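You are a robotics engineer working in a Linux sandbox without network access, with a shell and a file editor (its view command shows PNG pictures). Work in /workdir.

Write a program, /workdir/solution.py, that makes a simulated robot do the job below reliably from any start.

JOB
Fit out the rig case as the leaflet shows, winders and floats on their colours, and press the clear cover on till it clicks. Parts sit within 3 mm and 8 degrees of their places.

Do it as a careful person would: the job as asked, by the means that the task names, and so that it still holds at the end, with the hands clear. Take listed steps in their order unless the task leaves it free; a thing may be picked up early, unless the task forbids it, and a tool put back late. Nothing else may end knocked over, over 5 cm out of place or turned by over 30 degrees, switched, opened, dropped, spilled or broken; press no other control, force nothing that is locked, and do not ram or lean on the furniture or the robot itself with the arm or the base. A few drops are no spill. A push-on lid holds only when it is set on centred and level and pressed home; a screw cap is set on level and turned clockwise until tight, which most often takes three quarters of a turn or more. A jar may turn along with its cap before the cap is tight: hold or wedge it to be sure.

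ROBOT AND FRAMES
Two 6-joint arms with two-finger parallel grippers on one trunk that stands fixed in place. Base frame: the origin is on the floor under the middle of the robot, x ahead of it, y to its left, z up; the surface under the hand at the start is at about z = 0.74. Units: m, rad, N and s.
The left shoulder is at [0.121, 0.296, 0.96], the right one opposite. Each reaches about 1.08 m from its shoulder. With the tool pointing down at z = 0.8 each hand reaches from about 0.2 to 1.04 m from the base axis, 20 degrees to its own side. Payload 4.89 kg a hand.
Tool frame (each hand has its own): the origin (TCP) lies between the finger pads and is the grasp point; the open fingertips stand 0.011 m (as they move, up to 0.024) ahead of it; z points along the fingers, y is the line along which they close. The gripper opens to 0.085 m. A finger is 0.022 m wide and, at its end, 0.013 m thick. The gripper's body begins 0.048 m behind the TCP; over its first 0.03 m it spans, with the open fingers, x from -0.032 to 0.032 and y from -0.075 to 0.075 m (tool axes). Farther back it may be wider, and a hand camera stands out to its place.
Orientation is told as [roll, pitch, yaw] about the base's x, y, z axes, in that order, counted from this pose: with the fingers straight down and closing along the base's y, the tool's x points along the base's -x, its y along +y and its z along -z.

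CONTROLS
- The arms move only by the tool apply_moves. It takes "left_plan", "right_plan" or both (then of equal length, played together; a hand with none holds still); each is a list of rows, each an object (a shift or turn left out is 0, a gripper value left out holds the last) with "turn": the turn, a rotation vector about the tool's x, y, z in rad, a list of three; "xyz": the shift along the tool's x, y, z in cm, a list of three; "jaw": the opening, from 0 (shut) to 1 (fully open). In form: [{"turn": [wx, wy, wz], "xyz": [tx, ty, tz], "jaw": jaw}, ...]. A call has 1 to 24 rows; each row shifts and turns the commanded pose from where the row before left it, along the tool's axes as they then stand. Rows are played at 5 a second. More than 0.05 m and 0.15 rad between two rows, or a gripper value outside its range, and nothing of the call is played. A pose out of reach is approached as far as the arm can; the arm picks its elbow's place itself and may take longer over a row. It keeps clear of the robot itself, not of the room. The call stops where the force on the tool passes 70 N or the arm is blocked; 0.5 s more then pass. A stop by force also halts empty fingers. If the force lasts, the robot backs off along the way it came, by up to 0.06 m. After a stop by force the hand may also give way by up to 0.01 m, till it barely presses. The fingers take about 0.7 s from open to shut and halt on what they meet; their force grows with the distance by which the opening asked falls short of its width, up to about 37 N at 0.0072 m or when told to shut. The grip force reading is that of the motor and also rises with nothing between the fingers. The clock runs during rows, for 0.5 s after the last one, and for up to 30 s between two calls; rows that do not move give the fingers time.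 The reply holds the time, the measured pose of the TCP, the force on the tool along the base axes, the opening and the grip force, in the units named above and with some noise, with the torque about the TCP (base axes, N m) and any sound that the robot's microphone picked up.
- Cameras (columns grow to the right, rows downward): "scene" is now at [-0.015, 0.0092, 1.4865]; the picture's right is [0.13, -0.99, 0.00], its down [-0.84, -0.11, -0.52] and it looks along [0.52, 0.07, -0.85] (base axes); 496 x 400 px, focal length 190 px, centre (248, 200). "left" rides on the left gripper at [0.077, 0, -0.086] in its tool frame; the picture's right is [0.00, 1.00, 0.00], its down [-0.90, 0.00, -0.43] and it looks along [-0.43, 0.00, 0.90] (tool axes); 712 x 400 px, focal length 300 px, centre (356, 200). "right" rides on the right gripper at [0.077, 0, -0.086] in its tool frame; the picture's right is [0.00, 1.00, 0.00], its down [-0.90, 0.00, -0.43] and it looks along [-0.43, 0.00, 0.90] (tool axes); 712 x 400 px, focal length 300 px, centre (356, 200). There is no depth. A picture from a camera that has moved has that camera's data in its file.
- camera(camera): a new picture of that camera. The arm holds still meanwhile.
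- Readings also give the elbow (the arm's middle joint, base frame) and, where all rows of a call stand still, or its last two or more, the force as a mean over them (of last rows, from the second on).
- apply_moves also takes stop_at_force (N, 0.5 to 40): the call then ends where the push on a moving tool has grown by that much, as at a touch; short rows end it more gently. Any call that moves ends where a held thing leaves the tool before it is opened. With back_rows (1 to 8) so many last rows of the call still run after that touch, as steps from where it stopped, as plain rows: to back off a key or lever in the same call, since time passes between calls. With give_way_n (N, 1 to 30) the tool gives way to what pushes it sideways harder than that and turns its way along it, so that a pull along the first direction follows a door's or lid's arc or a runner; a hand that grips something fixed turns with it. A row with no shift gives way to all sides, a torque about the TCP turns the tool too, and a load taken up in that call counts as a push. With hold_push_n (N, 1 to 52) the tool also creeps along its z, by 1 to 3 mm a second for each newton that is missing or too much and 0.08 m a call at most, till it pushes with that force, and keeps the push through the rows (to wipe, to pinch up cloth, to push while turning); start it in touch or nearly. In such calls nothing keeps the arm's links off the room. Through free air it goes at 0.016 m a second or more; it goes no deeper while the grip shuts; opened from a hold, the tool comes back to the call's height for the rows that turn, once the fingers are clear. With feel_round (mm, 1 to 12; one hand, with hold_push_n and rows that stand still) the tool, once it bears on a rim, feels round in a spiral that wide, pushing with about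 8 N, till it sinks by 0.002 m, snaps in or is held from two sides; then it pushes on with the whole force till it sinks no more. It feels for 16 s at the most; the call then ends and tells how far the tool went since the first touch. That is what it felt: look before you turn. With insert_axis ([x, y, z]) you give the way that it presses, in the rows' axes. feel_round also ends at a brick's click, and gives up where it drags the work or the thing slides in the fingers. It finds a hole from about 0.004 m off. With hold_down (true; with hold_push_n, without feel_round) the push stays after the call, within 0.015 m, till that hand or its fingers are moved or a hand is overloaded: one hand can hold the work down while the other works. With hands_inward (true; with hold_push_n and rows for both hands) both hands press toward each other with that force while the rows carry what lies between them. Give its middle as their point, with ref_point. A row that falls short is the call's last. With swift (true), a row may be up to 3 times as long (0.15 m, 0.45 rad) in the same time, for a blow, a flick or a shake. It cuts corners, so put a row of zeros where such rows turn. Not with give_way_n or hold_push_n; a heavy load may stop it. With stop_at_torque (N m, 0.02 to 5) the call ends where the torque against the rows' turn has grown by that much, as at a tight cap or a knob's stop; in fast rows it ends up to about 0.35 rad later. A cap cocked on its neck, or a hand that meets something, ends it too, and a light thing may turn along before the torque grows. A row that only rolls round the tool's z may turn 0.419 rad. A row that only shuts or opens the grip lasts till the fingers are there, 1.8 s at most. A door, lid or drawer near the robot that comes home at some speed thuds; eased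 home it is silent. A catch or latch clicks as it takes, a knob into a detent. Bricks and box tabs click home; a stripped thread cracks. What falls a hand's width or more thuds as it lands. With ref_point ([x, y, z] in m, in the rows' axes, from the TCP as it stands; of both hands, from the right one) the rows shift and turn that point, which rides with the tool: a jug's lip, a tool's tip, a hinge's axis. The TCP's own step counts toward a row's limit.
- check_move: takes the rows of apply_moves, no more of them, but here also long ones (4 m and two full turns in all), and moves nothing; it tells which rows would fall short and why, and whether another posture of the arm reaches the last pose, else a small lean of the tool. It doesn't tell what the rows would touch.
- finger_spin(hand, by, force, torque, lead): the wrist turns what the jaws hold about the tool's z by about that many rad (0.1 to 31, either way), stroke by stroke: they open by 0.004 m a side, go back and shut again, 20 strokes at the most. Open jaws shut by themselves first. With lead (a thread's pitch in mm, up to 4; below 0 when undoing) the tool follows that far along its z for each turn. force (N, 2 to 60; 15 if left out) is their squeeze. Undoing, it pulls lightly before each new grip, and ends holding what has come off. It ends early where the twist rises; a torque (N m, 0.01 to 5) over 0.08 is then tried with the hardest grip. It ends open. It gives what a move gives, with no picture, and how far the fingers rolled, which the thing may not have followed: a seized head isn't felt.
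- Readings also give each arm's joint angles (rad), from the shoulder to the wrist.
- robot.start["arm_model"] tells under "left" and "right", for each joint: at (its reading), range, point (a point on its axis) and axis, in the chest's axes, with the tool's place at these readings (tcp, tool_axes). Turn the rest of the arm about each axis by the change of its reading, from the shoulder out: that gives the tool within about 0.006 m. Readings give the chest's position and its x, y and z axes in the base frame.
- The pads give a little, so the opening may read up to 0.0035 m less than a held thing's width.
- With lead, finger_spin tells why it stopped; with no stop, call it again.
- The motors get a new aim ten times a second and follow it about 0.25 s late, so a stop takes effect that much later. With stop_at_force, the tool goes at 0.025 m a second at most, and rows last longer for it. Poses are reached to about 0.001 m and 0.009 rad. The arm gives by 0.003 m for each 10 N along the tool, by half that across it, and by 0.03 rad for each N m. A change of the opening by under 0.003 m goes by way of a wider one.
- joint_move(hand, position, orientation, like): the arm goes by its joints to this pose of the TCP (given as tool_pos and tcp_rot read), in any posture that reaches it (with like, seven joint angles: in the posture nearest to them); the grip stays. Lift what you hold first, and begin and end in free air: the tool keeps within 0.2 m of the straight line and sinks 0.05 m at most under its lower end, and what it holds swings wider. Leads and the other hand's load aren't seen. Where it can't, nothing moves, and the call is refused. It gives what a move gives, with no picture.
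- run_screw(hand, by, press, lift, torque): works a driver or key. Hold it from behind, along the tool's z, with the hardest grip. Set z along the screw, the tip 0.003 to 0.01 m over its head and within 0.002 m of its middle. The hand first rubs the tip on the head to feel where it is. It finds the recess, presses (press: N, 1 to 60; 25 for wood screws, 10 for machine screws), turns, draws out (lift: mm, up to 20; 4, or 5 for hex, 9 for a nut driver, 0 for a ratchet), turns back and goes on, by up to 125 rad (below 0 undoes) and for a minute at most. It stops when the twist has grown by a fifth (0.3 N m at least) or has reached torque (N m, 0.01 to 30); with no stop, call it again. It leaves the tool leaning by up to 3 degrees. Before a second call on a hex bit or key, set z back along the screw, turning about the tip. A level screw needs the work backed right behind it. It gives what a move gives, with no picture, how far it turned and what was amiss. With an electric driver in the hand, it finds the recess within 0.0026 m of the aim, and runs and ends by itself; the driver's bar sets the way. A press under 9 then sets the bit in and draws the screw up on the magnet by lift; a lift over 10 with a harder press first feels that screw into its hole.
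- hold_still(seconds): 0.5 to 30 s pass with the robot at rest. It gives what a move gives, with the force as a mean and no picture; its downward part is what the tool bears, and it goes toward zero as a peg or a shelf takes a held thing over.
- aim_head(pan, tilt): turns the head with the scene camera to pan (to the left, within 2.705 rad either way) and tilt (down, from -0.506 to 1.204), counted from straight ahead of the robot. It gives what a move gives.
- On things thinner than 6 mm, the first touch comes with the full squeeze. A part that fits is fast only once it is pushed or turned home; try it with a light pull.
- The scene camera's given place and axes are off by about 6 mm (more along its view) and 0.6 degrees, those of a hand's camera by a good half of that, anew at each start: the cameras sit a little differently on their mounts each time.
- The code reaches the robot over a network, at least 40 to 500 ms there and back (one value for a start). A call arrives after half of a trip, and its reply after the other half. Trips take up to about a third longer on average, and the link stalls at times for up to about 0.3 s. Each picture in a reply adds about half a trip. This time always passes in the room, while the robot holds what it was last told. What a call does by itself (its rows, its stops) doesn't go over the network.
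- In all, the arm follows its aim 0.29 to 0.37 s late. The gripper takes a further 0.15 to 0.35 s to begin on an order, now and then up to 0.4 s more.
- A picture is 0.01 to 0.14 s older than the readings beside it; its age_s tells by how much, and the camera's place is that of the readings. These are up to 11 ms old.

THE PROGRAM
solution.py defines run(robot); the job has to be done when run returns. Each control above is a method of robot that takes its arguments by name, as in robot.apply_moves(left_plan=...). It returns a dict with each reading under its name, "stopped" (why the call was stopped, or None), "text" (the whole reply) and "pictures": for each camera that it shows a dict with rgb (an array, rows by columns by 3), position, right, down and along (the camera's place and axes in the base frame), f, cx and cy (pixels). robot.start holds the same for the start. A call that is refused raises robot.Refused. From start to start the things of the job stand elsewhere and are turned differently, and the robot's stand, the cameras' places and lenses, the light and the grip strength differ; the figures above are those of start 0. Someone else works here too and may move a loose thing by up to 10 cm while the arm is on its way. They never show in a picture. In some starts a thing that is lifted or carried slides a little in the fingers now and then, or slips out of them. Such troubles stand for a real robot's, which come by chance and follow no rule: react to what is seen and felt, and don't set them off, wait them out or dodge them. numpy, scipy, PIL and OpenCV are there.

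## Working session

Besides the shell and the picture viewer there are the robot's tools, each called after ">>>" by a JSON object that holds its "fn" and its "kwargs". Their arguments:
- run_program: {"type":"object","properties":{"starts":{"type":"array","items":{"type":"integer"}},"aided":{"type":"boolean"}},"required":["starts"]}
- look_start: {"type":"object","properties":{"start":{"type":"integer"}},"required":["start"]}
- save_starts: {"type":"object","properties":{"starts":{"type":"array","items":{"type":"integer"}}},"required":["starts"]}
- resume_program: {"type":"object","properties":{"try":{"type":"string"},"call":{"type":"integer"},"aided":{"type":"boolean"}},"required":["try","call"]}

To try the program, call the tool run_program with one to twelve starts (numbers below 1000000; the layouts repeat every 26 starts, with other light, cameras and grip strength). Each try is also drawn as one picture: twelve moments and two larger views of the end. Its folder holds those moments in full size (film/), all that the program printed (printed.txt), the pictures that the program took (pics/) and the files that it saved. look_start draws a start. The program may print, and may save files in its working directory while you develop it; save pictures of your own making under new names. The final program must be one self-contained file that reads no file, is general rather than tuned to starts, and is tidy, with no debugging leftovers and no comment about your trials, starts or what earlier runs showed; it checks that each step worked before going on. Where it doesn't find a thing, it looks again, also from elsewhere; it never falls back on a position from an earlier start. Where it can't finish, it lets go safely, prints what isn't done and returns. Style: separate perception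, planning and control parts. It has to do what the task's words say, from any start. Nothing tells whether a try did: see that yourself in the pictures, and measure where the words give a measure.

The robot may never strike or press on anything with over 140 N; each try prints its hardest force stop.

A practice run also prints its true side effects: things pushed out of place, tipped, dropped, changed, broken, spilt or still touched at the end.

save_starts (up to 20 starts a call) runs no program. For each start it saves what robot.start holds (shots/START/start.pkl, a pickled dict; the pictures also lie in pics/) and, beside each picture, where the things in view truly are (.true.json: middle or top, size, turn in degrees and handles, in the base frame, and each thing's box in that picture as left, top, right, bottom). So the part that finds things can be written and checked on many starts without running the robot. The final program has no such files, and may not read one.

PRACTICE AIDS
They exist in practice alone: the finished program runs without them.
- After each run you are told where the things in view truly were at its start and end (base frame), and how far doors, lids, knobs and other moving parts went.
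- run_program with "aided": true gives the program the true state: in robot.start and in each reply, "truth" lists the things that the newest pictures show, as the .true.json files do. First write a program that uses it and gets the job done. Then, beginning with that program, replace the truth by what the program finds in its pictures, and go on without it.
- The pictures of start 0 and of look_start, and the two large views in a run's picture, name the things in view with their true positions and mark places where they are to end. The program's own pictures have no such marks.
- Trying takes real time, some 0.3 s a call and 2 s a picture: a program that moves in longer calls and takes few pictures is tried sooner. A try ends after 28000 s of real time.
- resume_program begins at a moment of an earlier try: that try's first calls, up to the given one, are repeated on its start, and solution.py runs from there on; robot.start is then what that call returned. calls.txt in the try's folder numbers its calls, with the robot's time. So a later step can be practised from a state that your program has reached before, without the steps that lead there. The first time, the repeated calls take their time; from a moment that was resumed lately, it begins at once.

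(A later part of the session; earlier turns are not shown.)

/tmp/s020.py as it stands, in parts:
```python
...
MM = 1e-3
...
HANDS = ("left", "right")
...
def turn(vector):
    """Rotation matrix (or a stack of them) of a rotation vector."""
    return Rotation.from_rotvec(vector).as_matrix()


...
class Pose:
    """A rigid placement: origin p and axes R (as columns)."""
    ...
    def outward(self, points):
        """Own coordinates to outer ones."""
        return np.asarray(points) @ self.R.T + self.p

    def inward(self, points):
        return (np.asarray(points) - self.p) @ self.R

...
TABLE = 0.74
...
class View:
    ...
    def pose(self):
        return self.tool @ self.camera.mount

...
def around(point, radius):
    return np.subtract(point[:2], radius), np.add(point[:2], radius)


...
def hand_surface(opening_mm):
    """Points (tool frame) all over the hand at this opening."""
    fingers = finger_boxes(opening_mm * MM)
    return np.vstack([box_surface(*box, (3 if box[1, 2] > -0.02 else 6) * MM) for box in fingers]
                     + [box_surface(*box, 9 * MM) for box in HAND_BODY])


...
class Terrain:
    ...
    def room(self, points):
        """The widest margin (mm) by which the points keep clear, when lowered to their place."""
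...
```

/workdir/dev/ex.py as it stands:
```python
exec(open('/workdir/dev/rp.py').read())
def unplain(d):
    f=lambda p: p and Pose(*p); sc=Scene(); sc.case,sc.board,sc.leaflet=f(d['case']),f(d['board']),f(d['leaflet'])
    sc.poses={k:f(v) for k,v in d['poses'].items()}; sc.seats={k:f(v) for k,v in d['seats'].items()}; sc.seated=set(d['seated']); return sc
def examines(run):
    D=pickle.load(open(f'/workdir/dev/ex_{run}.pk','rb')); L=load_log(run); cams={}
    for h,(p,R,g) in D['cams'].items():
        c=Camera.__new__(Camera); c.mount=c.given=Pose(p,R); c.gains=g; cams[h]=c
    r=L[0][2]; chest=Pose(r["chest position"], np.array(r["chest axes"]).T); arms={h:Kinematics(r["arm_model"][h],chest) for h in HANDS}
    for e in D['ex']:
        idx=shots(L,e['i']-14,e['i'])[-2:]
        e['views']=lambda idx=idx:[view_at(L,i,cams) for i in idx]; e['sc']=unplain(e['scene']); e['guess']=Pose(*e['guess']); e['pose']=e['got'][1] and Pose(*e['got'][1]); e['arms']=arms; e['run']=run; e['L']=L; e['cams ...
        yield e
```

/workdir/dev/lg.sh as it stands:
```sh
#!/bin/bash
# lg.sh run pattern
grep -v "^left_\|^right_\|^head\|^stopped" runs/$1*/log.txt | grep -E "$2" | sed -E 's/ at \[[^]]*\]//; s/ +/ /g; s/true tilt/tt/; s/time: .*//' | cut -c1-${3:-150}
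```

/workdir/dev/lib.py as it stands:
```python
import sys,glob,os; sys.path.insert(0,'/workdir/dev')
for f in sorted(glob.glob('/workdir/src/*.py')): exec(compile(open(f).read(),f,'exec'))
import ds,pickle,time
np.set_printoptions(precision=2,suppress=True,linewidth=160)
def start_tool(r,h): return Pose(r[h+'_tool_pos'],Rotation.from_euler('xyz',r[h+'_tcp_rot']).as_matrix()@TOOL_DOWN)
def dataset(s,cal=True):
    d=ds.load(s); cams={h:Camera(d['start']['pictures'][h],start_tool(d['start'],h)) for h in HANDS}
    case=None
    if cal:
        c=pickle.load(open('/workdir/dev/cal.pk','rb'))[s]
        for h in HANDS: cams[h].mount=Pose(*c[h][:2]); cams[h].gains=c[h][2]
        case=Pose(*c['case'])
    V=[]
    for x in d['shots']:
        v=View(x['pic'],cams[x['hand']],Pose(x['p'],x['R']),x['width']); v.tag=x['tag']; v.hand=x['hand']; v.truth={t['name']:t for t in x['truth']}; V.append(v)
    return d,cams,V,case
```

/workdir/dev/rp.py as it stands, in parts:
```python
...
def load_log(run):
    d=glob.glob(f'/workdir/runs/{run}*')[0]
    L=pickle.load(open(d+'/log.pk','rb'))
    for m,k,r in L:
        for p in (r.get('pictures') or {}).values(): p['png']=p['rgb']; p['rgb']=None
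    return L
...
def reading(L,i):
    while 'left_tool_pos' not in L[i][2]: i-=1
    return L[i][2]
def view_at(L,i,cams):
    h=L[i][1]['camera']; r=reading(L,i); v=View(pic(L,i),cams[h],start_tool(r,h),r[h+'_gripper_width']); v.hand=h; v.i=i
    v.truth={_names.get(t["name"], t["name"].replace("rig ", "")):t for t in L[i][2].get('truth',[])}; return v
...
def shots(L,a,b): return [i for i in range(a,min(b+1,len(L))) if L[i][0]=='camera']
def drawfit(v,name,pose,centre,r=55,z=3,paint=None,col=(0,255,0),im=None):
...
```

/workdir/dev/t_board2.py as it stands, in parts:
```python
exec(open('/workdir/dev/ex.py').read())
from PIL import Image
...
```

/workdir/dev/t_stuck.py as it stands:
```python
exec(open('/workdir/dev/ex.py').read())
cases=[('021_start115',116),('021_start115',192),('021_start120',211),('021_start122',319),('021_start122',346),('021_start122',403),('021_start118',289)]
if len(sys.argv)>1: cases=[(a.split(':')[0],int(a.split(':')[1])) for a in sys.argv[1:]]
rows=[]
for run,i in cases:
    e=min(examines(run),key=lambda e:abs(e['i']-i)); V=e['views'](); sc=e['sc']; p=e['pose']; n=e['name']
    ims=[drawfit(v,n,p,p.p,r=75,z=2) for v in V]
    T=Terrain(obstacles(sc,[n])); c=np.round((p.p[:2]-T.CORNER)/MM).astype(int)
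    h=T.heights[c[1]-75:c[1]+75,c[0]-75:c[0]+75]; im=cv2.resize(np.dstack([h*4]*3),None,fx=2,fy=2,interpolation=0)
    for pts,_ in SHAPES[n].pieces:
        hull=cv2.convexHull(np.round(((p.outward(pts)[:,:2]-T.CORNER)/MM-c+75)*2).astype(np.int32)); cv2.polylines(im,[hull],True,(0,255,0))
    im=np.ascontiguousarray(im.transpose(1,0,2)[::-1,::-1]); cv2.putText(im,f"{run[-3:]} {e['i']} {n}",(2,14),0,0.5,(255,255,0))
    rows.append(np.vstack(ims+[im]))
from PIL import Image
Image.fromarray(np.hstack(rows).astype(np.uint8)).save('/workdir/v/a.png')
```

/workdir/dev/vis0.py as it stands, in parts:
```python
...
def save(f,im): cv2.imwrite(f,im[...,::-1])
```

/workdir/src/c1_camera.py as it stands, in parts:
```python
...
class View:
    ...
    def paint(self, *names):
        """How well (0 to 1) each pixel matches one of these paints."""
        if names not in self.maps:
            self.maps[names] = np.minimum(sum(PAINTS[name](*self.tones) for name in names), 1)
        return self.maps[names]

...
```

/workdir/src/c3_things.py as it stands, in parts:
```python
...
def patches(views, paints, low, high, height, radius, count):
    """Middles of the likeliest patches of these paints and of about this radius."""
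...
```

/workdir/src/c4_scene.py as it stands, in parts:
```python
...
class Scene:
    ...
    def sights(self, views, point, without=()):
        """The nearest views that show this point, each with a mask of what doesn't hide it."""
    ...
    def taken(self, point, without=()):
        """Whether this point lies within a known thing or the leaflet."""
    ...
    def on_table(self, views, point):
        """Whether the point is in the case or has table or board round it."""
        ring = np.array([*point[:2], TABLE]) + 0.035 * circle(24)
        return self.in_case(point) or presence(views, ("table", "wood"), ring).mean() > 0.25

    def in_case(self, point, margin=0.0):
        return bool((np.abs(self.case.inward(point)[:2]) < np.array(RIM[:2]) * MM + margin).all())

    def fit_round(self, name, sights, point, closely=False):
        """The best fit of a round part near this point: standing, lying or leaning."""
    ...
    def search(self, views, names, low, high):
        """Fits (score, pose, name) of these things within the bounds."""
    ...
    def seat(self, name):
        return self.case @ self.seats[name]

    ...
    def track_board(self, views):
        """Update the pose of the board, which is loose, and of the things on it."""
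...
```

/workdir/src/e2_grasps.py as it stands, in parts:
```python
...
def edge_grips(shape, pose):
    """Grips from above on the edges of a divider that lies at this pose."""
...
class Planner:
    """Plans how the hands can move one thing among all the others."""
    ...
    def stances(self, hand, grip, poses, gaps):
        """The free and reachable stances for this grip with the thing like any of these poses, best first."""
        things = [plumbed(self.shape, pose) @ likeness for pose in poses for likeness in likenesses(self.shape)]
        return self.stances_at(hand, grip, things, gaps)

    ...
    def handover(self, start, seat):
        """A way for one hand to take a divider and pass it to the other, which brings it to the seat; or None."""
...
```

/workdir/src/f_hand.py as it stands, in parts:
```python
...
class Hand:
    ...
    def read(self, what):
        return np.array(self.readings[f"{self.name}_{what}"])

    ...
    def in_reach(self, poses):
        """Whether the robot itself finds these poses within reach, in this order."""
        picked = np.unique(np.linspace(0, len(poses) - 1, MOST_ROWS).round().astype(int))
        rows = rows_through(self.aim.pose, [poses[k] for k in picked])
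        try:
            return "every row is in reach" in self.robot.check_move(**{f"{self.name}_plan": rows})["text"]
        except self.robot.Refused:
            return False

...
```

View /workdir/v/a.png

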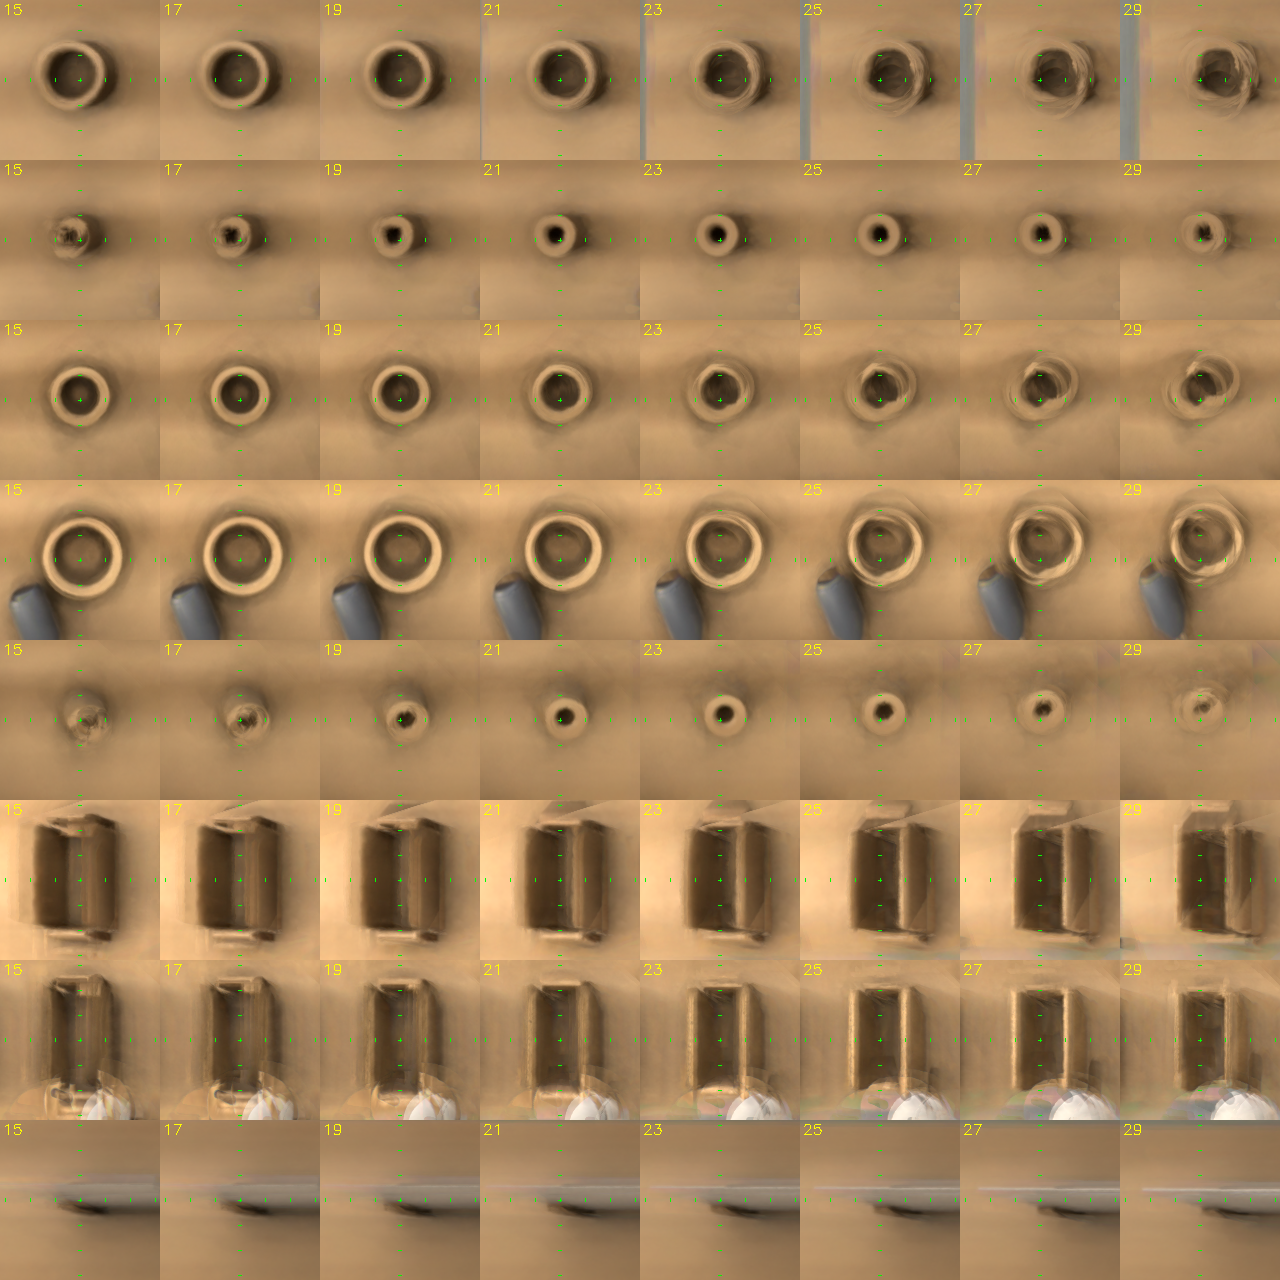

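```bash
cd /workdir && python3 dev/t_stuck.py 021_start129:411 021_start129:450 021_start129:502 021_start122:346 021_start120:506; dev/lg.sh 021_start129 "." 150 | sed -n '/DROP case red/,/DROP case medium/p' | grep -v "thread\|case case\|held" | head -60
```

```text
 [171] DROP case red winder
 [173] lost red winder 0.00 tilt 177.7 yaw -173.9 | err [ -0.2 27.6 114.4] tt 88 yaw -86.0
red winder: dropped for practice
 [180] examine red winder 0.78 tilt 29.9 yaw 119.2 | err [-0.6 0.4 0.8] tt 88 yaw -86.0
 plan left 14.9 4.5 refused 1
 plan left 14.6 5.0 refused 0
 [192] confirm red winder 0.48 tilt 21.3 yaw 118.1 | err [-0.6 0.3 3.2] tt 88 yaw -86.0
 width 0.0527 0.052000000000000005 33.8
 [195] gripped red winder 0.00 tilt 29.9 yaw 155.6 | err [-0.5 0.5 0.8] tt 88 yaw -87.0
 set down False [ 0.81 -1.29 0.53]
 [209] examine red winder 0.93 tilt 2.8 yaw 2.0 | err [ 0.2 -0.4 0.3] tt 90 yaw 157.0
 plan left 10.3 2.0 refused 0
 [215] confirm red winder 0.74 tilt 12.4 yaw -0.0 | err [ 0.8 -0.7 0.1] tt 90 yaw 157.0
 width 0.0523 0.052000000000000005 33.5
 [221] gripped red winder 0.00 tilt 2.8 yaw -133.0 | err [-0.3 0. 0.3] tt 90 yaw -4.0
 set down False [ 0.46 -0.23 0.19]
 [234] examine red winder 0.94 tilt 90.2 yaw -109.1 | err [-0.3 0.4 0.5] tt 60 yaw -20.0
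 plan left 3.8 0 refused 0
 [240] confirm red winder 0.76 tilt 89.7 yaw -111.6 | err [-0.2 1. -0.7] tt 60 yaw -20.0
 width 0.0161 0.016 33.7
 [243] gripped red winder 0.00 tilt 90.2 yaw -20.2 | err [ 0.9 -0. 0.5] tt 60 yaw -20.0
 [264] examine red winder 0.76 tilt 89.5 yaw 8.9 | err [-0.5 -0.1 0.6] tt 60 yaw -86.0
 [270] examine tub 0.85 tilt 0.8 yaw 3.6 | err [0.4 0.4 0.3] tt 0 yaw -91.0
 plan left 3.4 0.0 refused 0
 [276] confirm tub 0.73 tilt 1.7 yaw 4.9 | err [ 1. -0.1 -1.8] tt 0 yaw -91.0
 width 0.0416 0.042 34.3
 [279] gripped tub 0.00 tilt 0.8 yaw -26.4 | err [-0.3 0.1 0.3] tt 0 yaw -91.0
 [282] DROP case tub
 [284] lost tub 0.00 tilt 177.7 yaw 168.1 | err [ 5.1 -46.6 115.7] tt 88 yaw -8.0
tub: dropped for practice
 [291] examine tub 0.10 tilt 90.0 yaw 91.2 | err [ 0.6 -41.3 -0. ] tt 88 yaw -8.0
 [315] sighted tub 0.67 tilt 90.0 yaw 86.0 | err [ 0.1 -0.1 0. ] tt 88 yaw -8.0
 [321] examine tub 0.69 tilt 90.9 yaw -175.7 | err [-0.1 -0.2 1.5] tt 88 yaw -8.0
 plan left 10.3 2.0 refused 0
 [327] confirm tub 0.69 tilt 91.0 yaw -175.0 | err [ 0.4 -2.1 -1.3] tt 88 yaw -8.0
 width 0.0412 0.042 33.6
 [330] gripped tub 0.00 tilt 90.9 yaw -86.6 | err [0.3 0.8 2.5] tt 88 yaw -7.0
 set down False [ 0.03 -0.82 1.32]
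 [343] examine tub 0.82 tilt 0.8 yaw 50.9 | err [ 0.5 -0.2 -0.5] tt 0 yaw -127.0
 plan left 3.4 0.0 refused 0
 [349] confirm tub 0.73 tilt 1.7 yaw 46.1 | err [ 1.2 -0.9 -2.9] tt 0 yaw -127.0
 width 0.0417 0.042 34.3
 [352] gripped tub 0.00 tilt 0.8 yaw -39.1 | err [ 0.3 -0.2 -0.5] tt 0 yaw -126.0
 [366] seated? tub 0.68 tilt 0.0 yaw 93.5 | err [ 1.5 -0.4 -0. ] tt 0 yaw -100.0
 [372] examine medium sinker 0.71 tilt 0.0 yaw 29.5 | err [-0.3 -0.4 -0. ] tt 0 yaw -9.0
 [372] rival large sinker 0.32 tilt 0.0 yaw -6.7 | err [294. 56.8 -9. ] tt 0 yaw 103.0
 [372] rival small sinker 0.55 tilt 0.0 yaw 5.9 | err [35.5 58.5 0. ] tt 0 yaw -121.0
 plan left 3.2 0.0 refused 0
 [378] confirm medium sinker 0.55 tilt 0.0 yaw 36.2 | err [ 0.2 -0.9 -0. ] tt 0 yaw -9.0
 width 0.0179 0.018000000000000002 33.8
 [381] gripped medium sinker 0.00 tilt 0.0 yaw -0.5 | err [-0.3 -0.4 -0. ] tt 1 yaw -10.0
 [382] lost medium sinker 0.00 tilt 179.7 yaw 179.4 | err [-2.3 9.5 86.3] tt 0 yaw -1.0
medium sinker: it slipped out of the fingers
 [390] examine medium sinker 0.72 tilt 4.7 yaw 9.6 | err [-0.2 -0.5 -3.3] tt 0 yaw -1.0
 plan left 3.5 0.0 refused 0
 [396] confirm medium sinker 0.56 tilt 4.7 yaw 43.7 | err [ 0.1 -0. -3.3] tt 0 yaw -1.0
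 width 0.0179 0.018000000000000002 33.6
 [399] gripped medium sinker 0.00 tilt 4.7 yaw -5.3 | err [-0.2 -0.7 -3.4] tt 2 yaw -1.0
 [402] DROP case medium sinker
```

View /workdir/v/a.png

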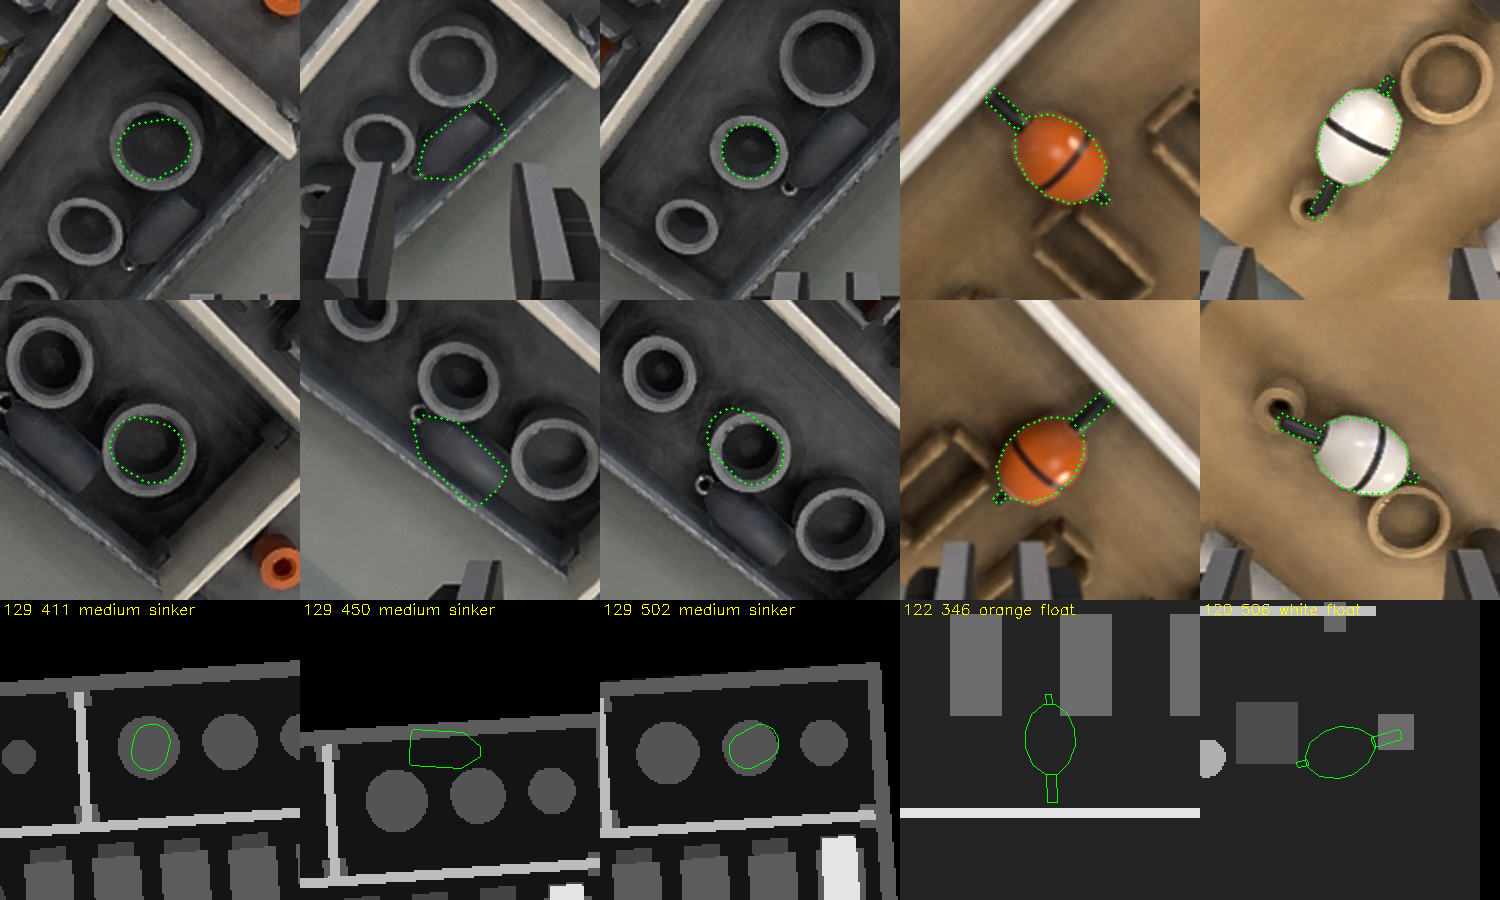

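```bash
cd /workdir && grep -E "sighted medium|lost medium|examine medium" runs/021_start115/log.txt | cut -c1-170; ls dev/*.pk; cat dev/t_plan.py | head -40
```

```text
  [122] examine medium sinker 0.73 at [325.1 -99.9 769. ] tilt 0.0 yaw 29.6 | err [ 0.1  0.1 -0. ] true tilt 0 yaw -93.0
  [137] lost medium sinker 0.00 at [ 321.1 -102.6  872.7] tilt 178.2 yaw 134.1 | err [ -0.9  -0.6 103.7] true tilt 0 yaw -106.0
  [144] examine medium sinker 0.72 at [ 322.1 -102.6  769. ] tilt 0.0 yaw 29.9 | err [ 0.1 -0.6 -0. ] true tilt 0 yaw -106.0
  [158] lost medium sinker 0.00 at [ 311.7 -176.9  872. ] tilt 177.8 yaw 122.6 | err [-16.3 -36.9 123. ] true tilt 90 yaw -78.0
  [165] examine medium sinker 0.36 at [ 307.1 -218.1  762.7] tilt 63.4 yaw 39.3 | err [-20.9 -78.1  13.7] true tilt 90 yaw -78.0
  [186] sighted medium sinker 0.46 at [ 378.1 -240.9  748. ] tilt 85.5 yaw -79.5 | err [  50.1 -100.9   -1. ] true tilt 90 yaw -78.0
  [192] examine medium sinker 0.53 at [ 378.5 -240.9  748. ] tilt 85.5 yaw -78.5 | err [  50.5 -100.9   -1. ] true tilt 90 yaw -78.0
  [515] examine medium sinker 0.49 at [ 377.4 -241.1  748. ] tilt 85.5 yaw -78.7 | err [ 38.4 -56.1  -1. ] true tilt 90 yaw -93.0
  [533] examine medium sinker 0.50 at [ 374.8 -241.4  748. ] tilt 85.5 yaw -78.4 | err [ 35.8 -56.4  -1. ] true tilt 90 yaw -93.0
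dev/cal.pk
dev/ex_020_start29.pk
dev/ex_020_start33.pk
dev/ex_020_start52.pk
dev/ex_020_start92.pk
dev/ex_021_start115.pk
dev/ex_021_start118.pk
dev/ex_021_start120.pk
dev/ex_021_start122.pk
dev/ex_021_start129.pk
dev/fits.pk
dev/lead.pk
dev/pairs.pk
dev/sinker_true.pk
dev/surveys.pk
exec(open('/workdir/dev/lib.py').read())
import json
def myname(n): return {'spare hook tub':'tub','clear cover':'cover'}.get(n,n.replace('rig ',''))
F=pickle.load(open('dev/fits.pk','rb'))
F={(s%26,n):v for (s,n),v in F.items()}
def truth_scene(s):
    T={}
    for f in glob.glob(f'shots/{s}/pics/*.true.json'):
        for t in json.load(open(f))['things']: T[t['name']]=t
    sc=Scene(); L=lambda t:level_pose(*t['centre'][:2],TABLE,np.radians(t['yaw']))
    sc.case=L(T['rig case']); sc.board=L(T['case parts board']) if 'case parts board' in T else L(T['long divider'])@Pose([0,-0.02,0]); sc.leaflet=L(T['case leaflet'])@Pose([0,-0.095,0]) if 'case leaflet' in T else None
    for n,t in T.items():
        m=myname(n)
        if m not in SHAPES: continue
        if (s,m) in F: sc.poses[m]=Pose(*F[s,m]); continue
        R=yawed(np.radians(t['yaw'])); sh=SHAPES[m]
        if t['tilt'] and sh.kind!='winder':
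            best=None
            for a in np.radians(np.arange(0,360,5)):
                A=yawed(a)@turn([0,np.radians(t['tilt']),0]); q=sc.off_board(np.array(t['centre'])+A[:,2]*0.02)
                if best is None or q>best[0]: best=q,A
            R=best[1]
        elif sh.kind=='winder': R=R@turn([0,np.radians(90-t['tilt']),0])
        sc.poses[m]=Pose(t['centre'],R)
    st=pickle.load(open(f'shots/{s}/start.pkl','rb'))
    chest=Pose(st['chest position'],np.array(st['chest axes']).T)
    return sc,{h:Kinematics(st['arm_model'][h],chest) for h in HANDS}
if __name__=='__main__':
  S=seats(WINDER_COLOURS,FLOAT_COLOURS)
  for s in [int(a) for a in sys.argv[1:]] or range(26):
    sc,K=truth_scene(s); o=''; t0=time.process_time()
    for n in SHAPES:
        if n not in sc.poses: o+=f' {n[:3]}:-'; continue
        P=Planner(K,sc,n); seat=(sc.case@S[n]).shifted(SHORT_FALL.get(n,0)*UP); t=P.transfer(sc.poses[n],[seat]); tag=''
        st=sc.poses[n]; first=None
        while not t and len(tag)<3:
            u=P.stopover(st,seat); tag+='*'; first=first or u
            if not u: break
            st=u.leave.thing; t=P.transfer(st,[seat])
        if t and first: t=first
```

```bash
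cd /workdir && cat > dev/t_x.py <<'E'
exec(open('/workdir/dev/ex.py').read())
from PIL import Image
e=min(examines('021_start115'),key=lambda e:abs(e['i']-165)); L=e['L']; sc=e['sc']; n='medium sinker'
idx=shots(L,166,186); print(idx)
V=[view_at(L,i,e['cams']) for i in idx[:3]]; t=np.array([v.truth[n]['centre'] for v in V if n in v.truth]); print(t)
last=np.array([0.3117,-0.1769,0.76])
pts=patches(V,("dull",),*around(last,0.14),TABLE+0.022,0.008,40)
for p in pts[:14]: print((p*1000).round(), sc.in_case(p,-0.003), sc.taken(p,[n]), sc.on_table(V,p))
for s,p,_ in sc.search(V,[n],*around(last,0.14)): print(round(s,2),(p.p*1000).round())
print(sc.fit_round(n,sc.sights(V,t[0],[n]),t[0])[0], sc.fit_round(n,sc.sights(V,t[0],[n]),t[0],True)[0])
Image.fromarray(np.vstack([np.hstack([drawfit(v,n,None,t[0],r=60,z=3,paint=pt and v.paint(pt)) for v in V+e['views']()]) for pt in (None,'dull','lead')]).astype(np.uint8)).save('/workdir/v/a.png')
E
python3 dev/t_x.py; sed -n 20,75p src/c1_camera.py
```

```text
[168, 171, 174, 177, 180, 183, 186]
[[ 0.33 -0.14  0.75]
 [ 0.33 -0.14  0.75]
 [ 0.33 -0.14  0.75]]
[ 328. -147.  762.] False False True
[ 346. -213.  762.] True False True
[ 278. -217.  762.] True False True
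[ 304. -307.  762.] True False True
[ 378. -309.  762.] True False True
[ 306. -215.  762.] True False True
[ 224. -139.  762.] False False True
[ 302. -267.  762.] True False True
[ 224. -113.  762.] False False True
[ 280. -301.  762.] True False True
[ 278. -277.  762.] True False True
[ 400. -273.  762.] True False True
[ 226. -181.  762.] False False True
[ 306. -287.  762.] True False True
0.44 [ 328. -140.  749.]
0.33 [ 222. -129.  749.]
0.34 [ 222. -117.  749.]
0.22 [ 224. -171.  749.]
0.19 [271. -41. 749.]
0.25 [223. -67. 749.]
0.22 [190. -93. 749.]
0.46510779489402254 0.49110126018821554


def warmth(red, blue):
    return 0.64 * red - 0.77 * blue


def grey(red, blue):
    return below(np.abs(warmth(red, blue) - 0.03), 0.22, 0.1) * below(np.abs(greenness(red, blue)), 0.13, 0.06)


def neutral(red, blue):
    return grey(red, blue) * below(greenness(red, blue), 0.018, 0.022)


PAINTS = {
    "red": lambda r, b, v: above(r, 0.6, 0.3) * above(b + 0.42 * r, 0, 0.15),
    "orange": lambda r, b, v: above(r, 0.47, 0.14) * below(b + 0.42 * r, 0, 0.15),
    "yellow": lambda r, b, v: below(b, -0.8, 0.25) * below(np.abs(r - 0.13), 0.3, 0.12),
    "green": lambda r, b, v: below(r, -0.4, 0.3) * below(b - 0.5 * r, 0, 0.15),
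    "blue": lambda r, b, v: above(b, 0.3, 0.2) * below(r, -0.05, 0.1),
    "line": lambda r, b, v: below(r, -0.4, 0.3) * above(b - 0.5 * r, 0, 0.15) * below(b, 0.2, 0.2),
    "wood": lambda r, b, v: below(np.abs(r - 0.27), 0.15, 0.06) * below(np.abs(b + 0.47), 0.25, 0.08),
    "table": lambda r, b, v: grey(r, b) * above(greenness(r, b), 0.015, 0.015) * below(v, 1.45, 0.2),
    "white": lambda r, b, v: np.maximum(grey(r, b) * above(v, 1.35, 0.3),
                                        grey(r, b) * above(warmth(r, b) - 2 * greenness(r, b), 0.025, 0.05) * above(v, 0.9, 0.3)),
    "pale": lambda r, b, v: neutral(r, b) * above(v, 0.65, 0.3),
    "dull": lambda r, b, v: (below(np.log(v) + 8 * greenness(r, b) + 0.6 * warmth(r, b), -0.24, 0.64)
                             * below(np.hypot(r, b), 0.4, 0.2)),
    "lead": lambda r, b, v: (below(np.log(v) + LA * greenness(r, b) + LB * warmth(r, b), LC, LD)
                             * below(np.hypot(r, b), 0.4, 0.2)),
    "black": lambda r, b, v: below(np.hypot(r, b), 0.5, 0.3) * below(v, 0.62, 0.25),
}


class Camera:
    """A hand camera: its place on the tool and its white balance, both refined on the case."""

    def __init__(self, picture, tool):
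        axes = np.array([picture["right"], picture["down"], picture["along"]]).T
        self.given = tool.inverse() @ Pose(picture["position"], turn(turn_vector(axes)))
        self.mount = self.given
        self.gains = np.ones(3, np.float32)


class View:
    """One picture of a hand camera, with the pose and opening of the hand that took it."""

    def __init__(self, picture, camera, tool, opening):
        self.raw = np.asarray(picture["rgb"])
        self.focal = picture["f"]
        self.middle = np.array([picture["cx"], picture["cy"]]) - 0.5
        self.camera, self.tool, self.opening = camera, tool, opening
        self.maps = {}

    @property
    def pose(self):
```

View /workdir/v/a.png

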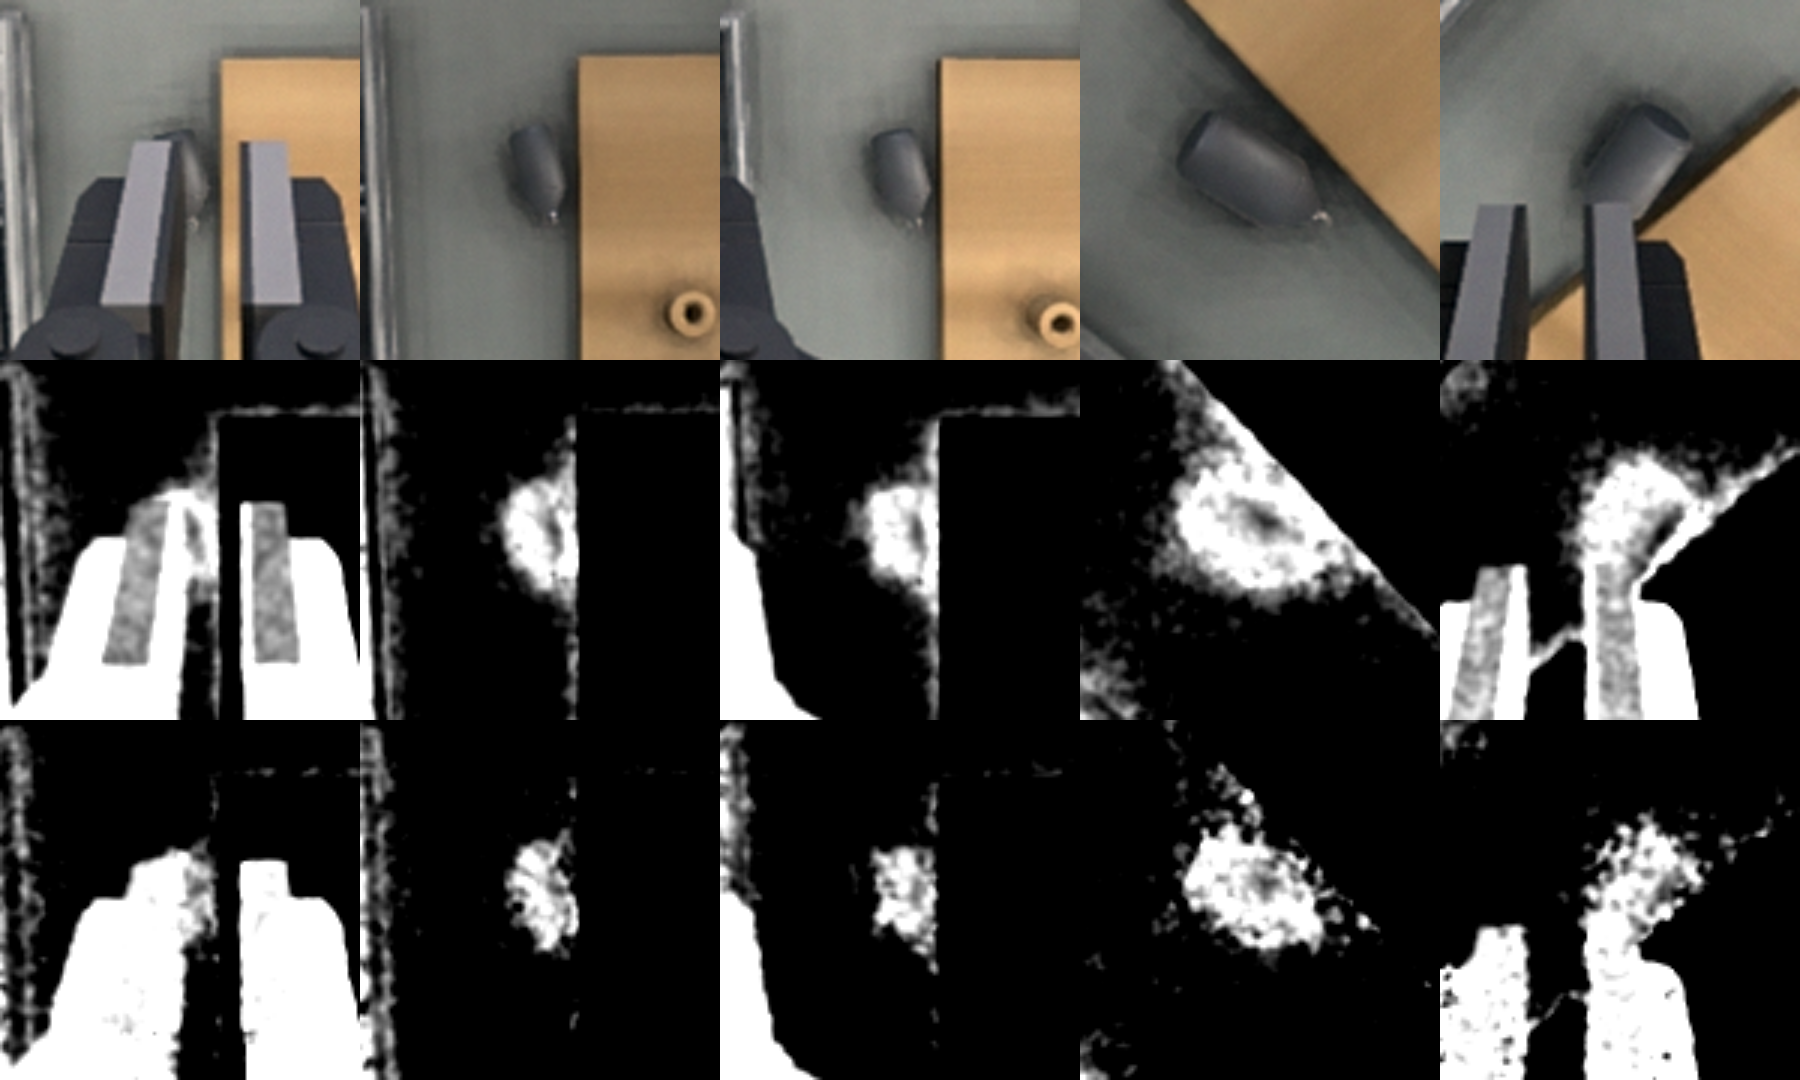

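```bash
cd /workdir && cat > dev/t_x.py <<'E'
exec(open('/workdir/dev/ex.py').read())
for run,i in [('021_start118',190),('021_start118',289),('020_start52',296),('020_start29',372),('020_start33',351)]:
    e=min(examines(run),key=lambda e:abs(e['i']-i)); sc=e['sc']; n=e['name']; pose=e['pose']; sc.poses[n]=pose
    sc.track_board(e['views']())
    P=Planner(e['arms'],sc,n); G=list(edge_grips(P.shape,pose))
    free=[g for g in G if P.terrain.room((pose@g.tool).outward(hand_surface(round(g.width/MM))))]
    free2=[g for g in free if P.terrain.room((pose@g.tool).outward(hand_surface(round(g.width/MM)+5)))]
    print(run,i,n,len(G),'free',len(free),len(free2),{h:sum(bool(P.stances(h,g,[pose],P.TAKE_GAPS)) for g in free2) for h in HANDS},P.handover(pose,sc.seat(n)) is not None, pose.p*1000, sc.board.inward(pose.p)*1000)
    g=G[0]; pts=(pose@g.tool).outward(hand_surface(round(g.width/MM))); print('  low',(pts[:,2].min()-TABLE)*1000,(pose.outward(P.shape.points)[:,2]-TABLE)*1000)
E
python3 dev/t_x.py
```

```text
021_start118 190 short divider 160 free 0 0 {'left': 0, 'right': 0} False [218.46 107.12 750.54] [ -62.02 -150.94   10.54]
  low 8.747774077209836 [ 3.91  1.89  7.84  5.83 15.25 13.24 19.19 17.18]
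021_start118 289 short divider 160 free 16 10 {'left': 6, 'right': 6} True [218.29 107.37 748.8 ] [ -62.27 -151.11    8.8 ]
  low 4.980040038531808 [-1.33  4.76  2.58  8.67  8.93 15.02 12.83 18.92]
   board moved [14.49  4.67 -0.  ]
020_start52 296 short divider 160 free 6 6 {'left': 2, 'right': 4} False [280.51 327.43 750.24] [ -81.77 -150.92   10.24]
  low 2.3975336267850755 [14.25 -0.13 18.01  3.63 16.86  2.48 20.61  6.23]
020_start29 372 short divider 160 free 0 0 {'left': 0, 'right': 0} False [348.68  57.85 747.57] [ 137.63 -121.13    7.57]
  low 4.5611297861996025 [-1.33  3.1   2.6   7.03  8.11 12.54 12.04 16.47]
   board moved [ 1.   -1.74 -0.  ]
020_start33 351 short divider 160 free 0 0 {'left': 0, 'right': 0} False [263.21 -38.03 749.89] [ 133.9  -155.67    9.89]
  low 2.996263430893653 [ 0.04 12.32  3.86 16.14  3.64 15.92  7.46 19.74]
```

```bash
cd /workdir && dev/lg.sh 021_start118 "." 150 | sed -n '/DROP lift short/,$p' | grep -v "thread\|case case\|held" | head -70 | cut -c1-110; cat src/d_kinematics.py | sed -n 1,93p
```

```text
 [181] DROP lift short divider
 [183] lost short divider 0.00 tilt 178.2 yaw 91.6 | err [ 39.2 18.8 133.4] tt 84 yaw -146.0
short divider: dropped for practice
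 [190] examine short divider 0.73 tilt 92.7 yaw 34.1 | err [-0.5 0.1 1.5] tt 84 yaw -146.0
 [196] examine red winder 0.90 tilt 90.6 yaw -124.2 | err [-0. -0.4 -0.9] tt 0 yaw 126.0
 plan left 5.1 0 refused 0
 moving aside red winder
 [202] confirm red winder 0.74 tilt 89.4 yaw 39.0 | err [-0.3 -0.3 -0.2] tt 0 yaw 126.0
 width 0.0159 0.016 26.7
 [206] gripped red winder 0.00 tilt 90.6 yaw -53.9 | err [-0. -0.5 -0.9] tt 0 yaw 126.0
 set down False [ 0.02 -0.54 -0.77]
 [219] examine short divider 0.72 tilt 81.7 yaw 34.3 | err [-0.7 0.4 0.3] tt 84 yaw -146.0
 [225] examine tub 0.87 tilt 1.1 yaw -10.7 | err [ 0.2 0.2 -0. ] tt 0 yaw 115.0
 plan left 3.3 0.0 refused 0
 moving aside tub
 [231] confirm tub 0.71 tilt 2.0 yaw -9.5 | err [ 0.9 -0.6 -1.8] tt 0 yaw 115.0
 width 0.0414 0.042 26.9
 [234] gripped tub 0.00 tilt 1.1 yaw -40.7 | err [ 0. 0.1 -0. ] tt 0 yaw 114.0
 set down False [ 0.01 -0.72 0.56]
 [247] examine short divider 0.80 tilt 81.7 yaw 34.2 | err [-0.6 0.3 0.5] tt 84 yaw -146.0
 plan right 15.7 3.18 refused 1
 plan left 16.5 3.18 refused 1
 plan left 18.1 3.18 refused 1
 plan right 18.9 3.18 refused 1
short divider: the fingers can't get at it
 [283] seated? long divider 0.67 tilt 0.0 yaw -79.1 | err [-0.9 -0.4 0. ] tt 0 yaw -79.0
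 [289] examine short divider 0.84 tilt 81.7 yaw 34.1 | err [-0.7 0.4 -0.2] tt 84 yaw -146.0
 plan right 14.8 3.18 refused 1
 plan left 15.6 3.18 refused 1
 plan left 17.2 3.18 refused 1
 plan right 18.0 3.18 refused 1
 plan left 14.5 5.18 refused 1
 plan right 13.8 5.18 refused 1
 plan left 16.3 5.18 refused 1
 plan right 17.0 5.18 refused 1
short divider: the fingers can't get at it
 [351] seated? long divider 0.68 tilt 0.0 yaw -79.1 | err [-0.6 -0.4 -0. ] tt 0 yaw -79.0
 [357] examine short divider 0.84 tilt 81.7 yaw 34.0 | err [-0.8 0.4 0.5] tt 84 yaw -146.0
 plan right 13.7 3.18 refused 1
 plan left 14.5 3.18 refused 1
 plan left 16.1 3.18 refused 1
 plan right 16.9 3.18 refused 1
 plan left 14.5 5.18 refused 1
 plan right 13.8 5.18 refused 1
 plan left 16.3 5.18 refused 1
 plan right 17.0 5.18 refused 1
short divider: the fingers can't get at it
 [419] seated? long divider 0.68 tilt 0.0 yaw -79.1 | err [-0.9 -0.3 -0. ] tt 0 yaw -79.0
Not in place: short divider, red winder, orange winder, yellow winder, green winder, blue winder, tub, small s
 cpu 151


# ---------------------------------------------------------------- planning: the arm

STAND_EDGE = np.array([0.14, 0.78])


def gap_to(points, start, end):
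    """Least distance of each row of points from a segment, or from that row's own segment."""
    start, along = np.atleast_2d(start)[:, None], np.atleast_2d(end - start)[:, None]
    share = (((points - start) * along).sum(2) / (along ** 2).sum(2)).clip(0, 1)
    return np.linalg.norm(points - start - share[..., None] * along, axis=2).min(1)


class Kinematics:
    """Forward and inverse kinematics of one arm, in the posture it starts in."""

    def __init__(self, model, chest):
        ranges = np.array(model["range"])
        self.live = np.flatnonzero(ranges[:, 1] > ranges[:, 0])
        self.low, self.high = ranges[self.live].T
        self.home = np.array(model["at"])[self.live]
        self.points = chest.outward(np.array(model["point"])[self.live])
        self.axes = unit(np.array(model["axis"])[self.live] @ chest.R.T)
        self.tcp = chest.outward(model["tcp"])
        self.tool_axes = chest.R @ np.array(model["tool_axes"]).T
        self.foot = self.points[0]

    def forward(self, q):
        """Tool places and axes, joint points and joint axes for rows of joint angles."""
        R = np.broadcast_to(np.eye(3), (len(q), 3, 3))
        t = np.zeros((len(q), 3))
        points, axes = [], []
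        for j in range(6):
            points.append(R @ self.points[j] + t)
            axes.append(R @ self.axes[j])
            R = R @ turn(np.outer(q[:, j] - self.home[j], self.axes[j]))
            t = points[-1] - R @ self.points[j]
        return R @ self.tcp + t, R @ self.tool_axes, np.stack(points, 1), np.stack(axes, 1)

    def inverse(self, poses):
        """Joint angles for the poses, and how far (rad) each stays inside the arm's limits."""
        places = np.array([pose.p for pose in poses])
        frames = np.array([pose.R for pose in poses])
        bearing = lambda p: np.arctan2(p[..., 1] - self.foot[1], p[..., 0] - self.foot[0])
        q = np.tile(self.home, (len(poses), 1))
        q[:, 0] += self.axes[0, 2] * wrap(bearing(places) - bearing(self.tcp))
        _, R, _, axes = self.forward(q)
        rest = turn_vector(frames @ R.transpose(0, 2, 1))
        q[:, 5] += (rest * axes[:, 5]).sum(1)
        for _ in range(20):
            p, R, points, axes = self.forward(q)
            error = np.hstack([places - p, 0.3 * turn_vector(frames @ R.transpose(0, 2, 1))])
            miss = np.linalg.norm(error, axis=1)
            if miss.max() < 1e-4:
                break
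            J = np.concatenate([np.cross(axes, p[:, None] - points), 0.3 * axes], 2)
            step = np.linalg.solve(J @ J.transpose(0, 2, 1) + 1e-4 * np.eye(6),
                                   J @ error[..., None])[..., 0]
            q += step / np.maximum(1, np.abs(step).max(1, keepdims=True) / 0.5)
        q[:, 5] = wrap(q[:, 5])
        room = np.minimum(q - self.low, self.high - q).min(1)
        room = np.minimum.reduce([room, (q[:, 2] - 0.45) / 2, q[:, 4] - 0.3, np.pi - 0.3 - q[:, 4],
                                  8 * (self.body_gap(points, p, R[..., 1]) + 0.008)])
        return q, np.where(miss < 1e-3, room, -1.0)

    def body_gap(self, joints, tcp, closing):
        """How far wrist and hand keep from the upper arm, the shoulders and the stand under them."""
        wrist = np.stack([joints[:, 4], (joints[:, 4] + joints[:, 5]) / 2, joints[:, 5]], 1)
        hand = np.stack([tcp + share * (joints[:, 5] - tcp) for share in (0.2, 0.45, 0.7)], 1)
        fingers = np.stack([tcp + 0.035 * closing, tcp - 0.035 * closing], 1)
        both, across = np.concatenate([wrist, hand], 1), self.foot * [1, -1, 1]
        off_stand = lambda points: np.linalg.norm(np.maximum(points[..., ::2] - STAND_EDGE, 0), axis=2).min(1)
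        return np.minimum.reduce([
            gap_to(wrist, joints[:, 1], joints[:, 2] + joints[:, 1] - joints[:, 0]) - 0.146,
            gap_to(both, across, across * [0.7, 0.68, 1]) - 0.182,
            gap_to(hand, self.foot - 0.16 * UP, self.foot) - 0.17,
            off_stand(fingers) - 0.035, off_stand(both) - 0.045])

    def path(self, start, q_start, goal, step):
        """Poses along a straight line to the goal, turning the way the wrist can."""
        q_goal = self.inverse([goal])[0][0]
        tilts = [swing(-UP, pose.axis) for pose in (start, goal)]
        yaws = [Pose(R=turn(-tilt) @ pose.R @ TOOL_DOWN.T).yaw
                for tilt, pose in zip(tilts, (start, goal))]
        change = q_goal - q_start
        by_joints = change[0] * self.axes[0, 2] + change[5] * self.axes[5, 2]
        spin = by_joints + wrap(yaws[1] - yaws[0] - by_joints)
        angle = np.hypot(spin, np.linalg.norm(tilts[1] - tilts[0]))
        count = int(max(1, np.ceil(np.linalg.norm(goal.p - start.p) / step), np.ceil(angle / 0.125)))
        return [Pose(start.p + s * (goal.p - start.p),
                     turn(tilts[0] + s * (tilts[1] - tilts[0])) @ yawed(yaws[0] + s * spin) @ TOOL_DOWN)
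                for s in np.arange(1, count + 1) / count]
```

```bash
cd /workdir && cat > dev/t_x.py <<'E'
exec(open('/workdir/dev/rp.py').read())
L=load_log('021_start118')
for i in range(248,272):
    m,k,r=L[i]
    if m=='check_move':
        h=[a for a in k][0][:-5]; rd=reading(L,i); t=start_tool(rd,h)
        for row in k[h+'_plan']: t=t@Pose(np.array(row['xyz'])/100,turn(row['turn']))
        print(i,h,t.p*1000,t.axis,round(np.degrees(t.yaw)),len(k[h+'_plan']),r['text'][:330].replace('\n',' '))
E
python3 dev/t_x.py
```

```text
248 left [ 399.82  376.15 1398.74] [ 0.  0. -1.] 180 16 every row is in reach
251 right [198.6   94.83 761.38] [ 0. -0. -1.] -146 19 right hand would fall short: row 19 (row 19: the arm would meet the robot's body; short by 0.022 m and 0.0 rad; no clear posture reaches the last pose from here; it does with the tool turned by [-0.14, 0.209, 0.0] rad about the base axes)
252 right [198.6   94.83 761.38] [ 0. -0. -1.] -146 20 right hand would fall short: row 20 (row 20: the arm would meet the robot's body; short by 0.02 m and 0.0 rad; no clear posture reaches the last pose from here; it does with the tool turned by [-0.14, 0.209, 0.0] rad about the base axes)
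253 right [198.6   94.83 761.38] [ 0. -0. -1.] -146 23 right hand would fall short: row 23 (row 23: the arm would meet the robot's body; short by 0.022 m and 0.0 rad; no clear posture reaches the last pose from here; it does with the tool turned by [-0.14, 0.209, 0.0] rad about the base axes)
254 right [397.48 -17.28 900.77] [ 0.    0.73 -0.68] -163 16 every row is in reach
255 right [ 396.83 -378.07 1397.53] [ 0. -0. -1.] -180 3 every row is in reach
258 left [196.75  93.7  762.41] [-0.  0. -1.] -146 17 left hand would fall short: row 17 (row 17: the arm would meet the robot's body; short by 0.021 m and 0.0 rad; no clear posture reaches the last pose from here; it does with the tool turned by [-0.14, 0.209, 0.0] rad about the base axes)
259 left [196.75  93.7  762.41] [-0.  0. -1.] -146 18 left hand would fall short: row 18 (row 18: the arm would meet the robot's body; short by 0.021 m and 0.0 rad; no clear posture reaches the last pose from here; it does with the tool turned by [-0.14, 0.209, 0.0] rad about the base axes)
260 left [196.75  93.7  762.41] [-0.  0. -1.] -146 21 left hand would fall short: row 21 (row 21: the arm would meet the robot's body; short by 0.021 m and 0.0 rad; no clear posture reaches the last pose from here; it does with the tool turned by [-0.14, 0.209, 0.0] rad about the base axes)
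261 left [439.36  17.09 900.53] [-0.   -0.73 -0.68] 17 24 every row is in reach
263 left [196.75  93.7  762.41] [-0.  0. -1.] 34 23 left hand would fall short: row 23 (row 23: the arm would meet the robot's body; short by 0.02 m and 0.0 rad; no clear posture reaches the last pose from here; it does with the tool turned by [0.209, 0.14, 0.0] rad about the base axes)
264 left [196.75  93.7  762.41] [-0.  0. -1.] 34 24 left hand would fall short: row 24 (row 24: the arm would meet the robot's body; short by 0.022 m and 0.0 rad; no clear posture reaches the last pose from here; it does with the tool turned by [0.209, 0.14, 0.0] rad about the base axes)
265 left [196.75  93.7  762.41] [-0.  0. -1.] 34 24 left hand would fall short: row 24 (row 24: the arm would meet the robot's body; short by 0.02 m and 0.0 rad; no clear posture reaches the last pose from here; it does with the tool turned by [0.209, 0.14, 0.0] rad about the base axes)
266 left [439.7  137.09 900.74] [-0.   -0.73 -0.68] -163 15 every row is in reach
267 left [ 398.77  377.98 1397.29] [-0.  0. -1.] 180 3 every row is in reach
270 right [198.65  94.6  761.54] [ 0. -0. -1.] 34 24 right hand would fall short: row 24 (row 24: the arm would meet the robot's body; short by 0.023 m and 0.0 rad; no clear posture reaches the last pose from here; it does with the tool turned by [0.209, 0.14, 0.0] rad about the base axes)
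271 right [198.65  94.6  761.54] [ 0. -0. -1.] 34 24 right hand would fall short: row 24 (row 24: the arm would meet the robot's body; short by 0.019 m and 0.017 rad; no clear posture reaches the last pose from here; it does with the tool turned by [0.209, 0.14, 0.0] rad about the base axes)
```

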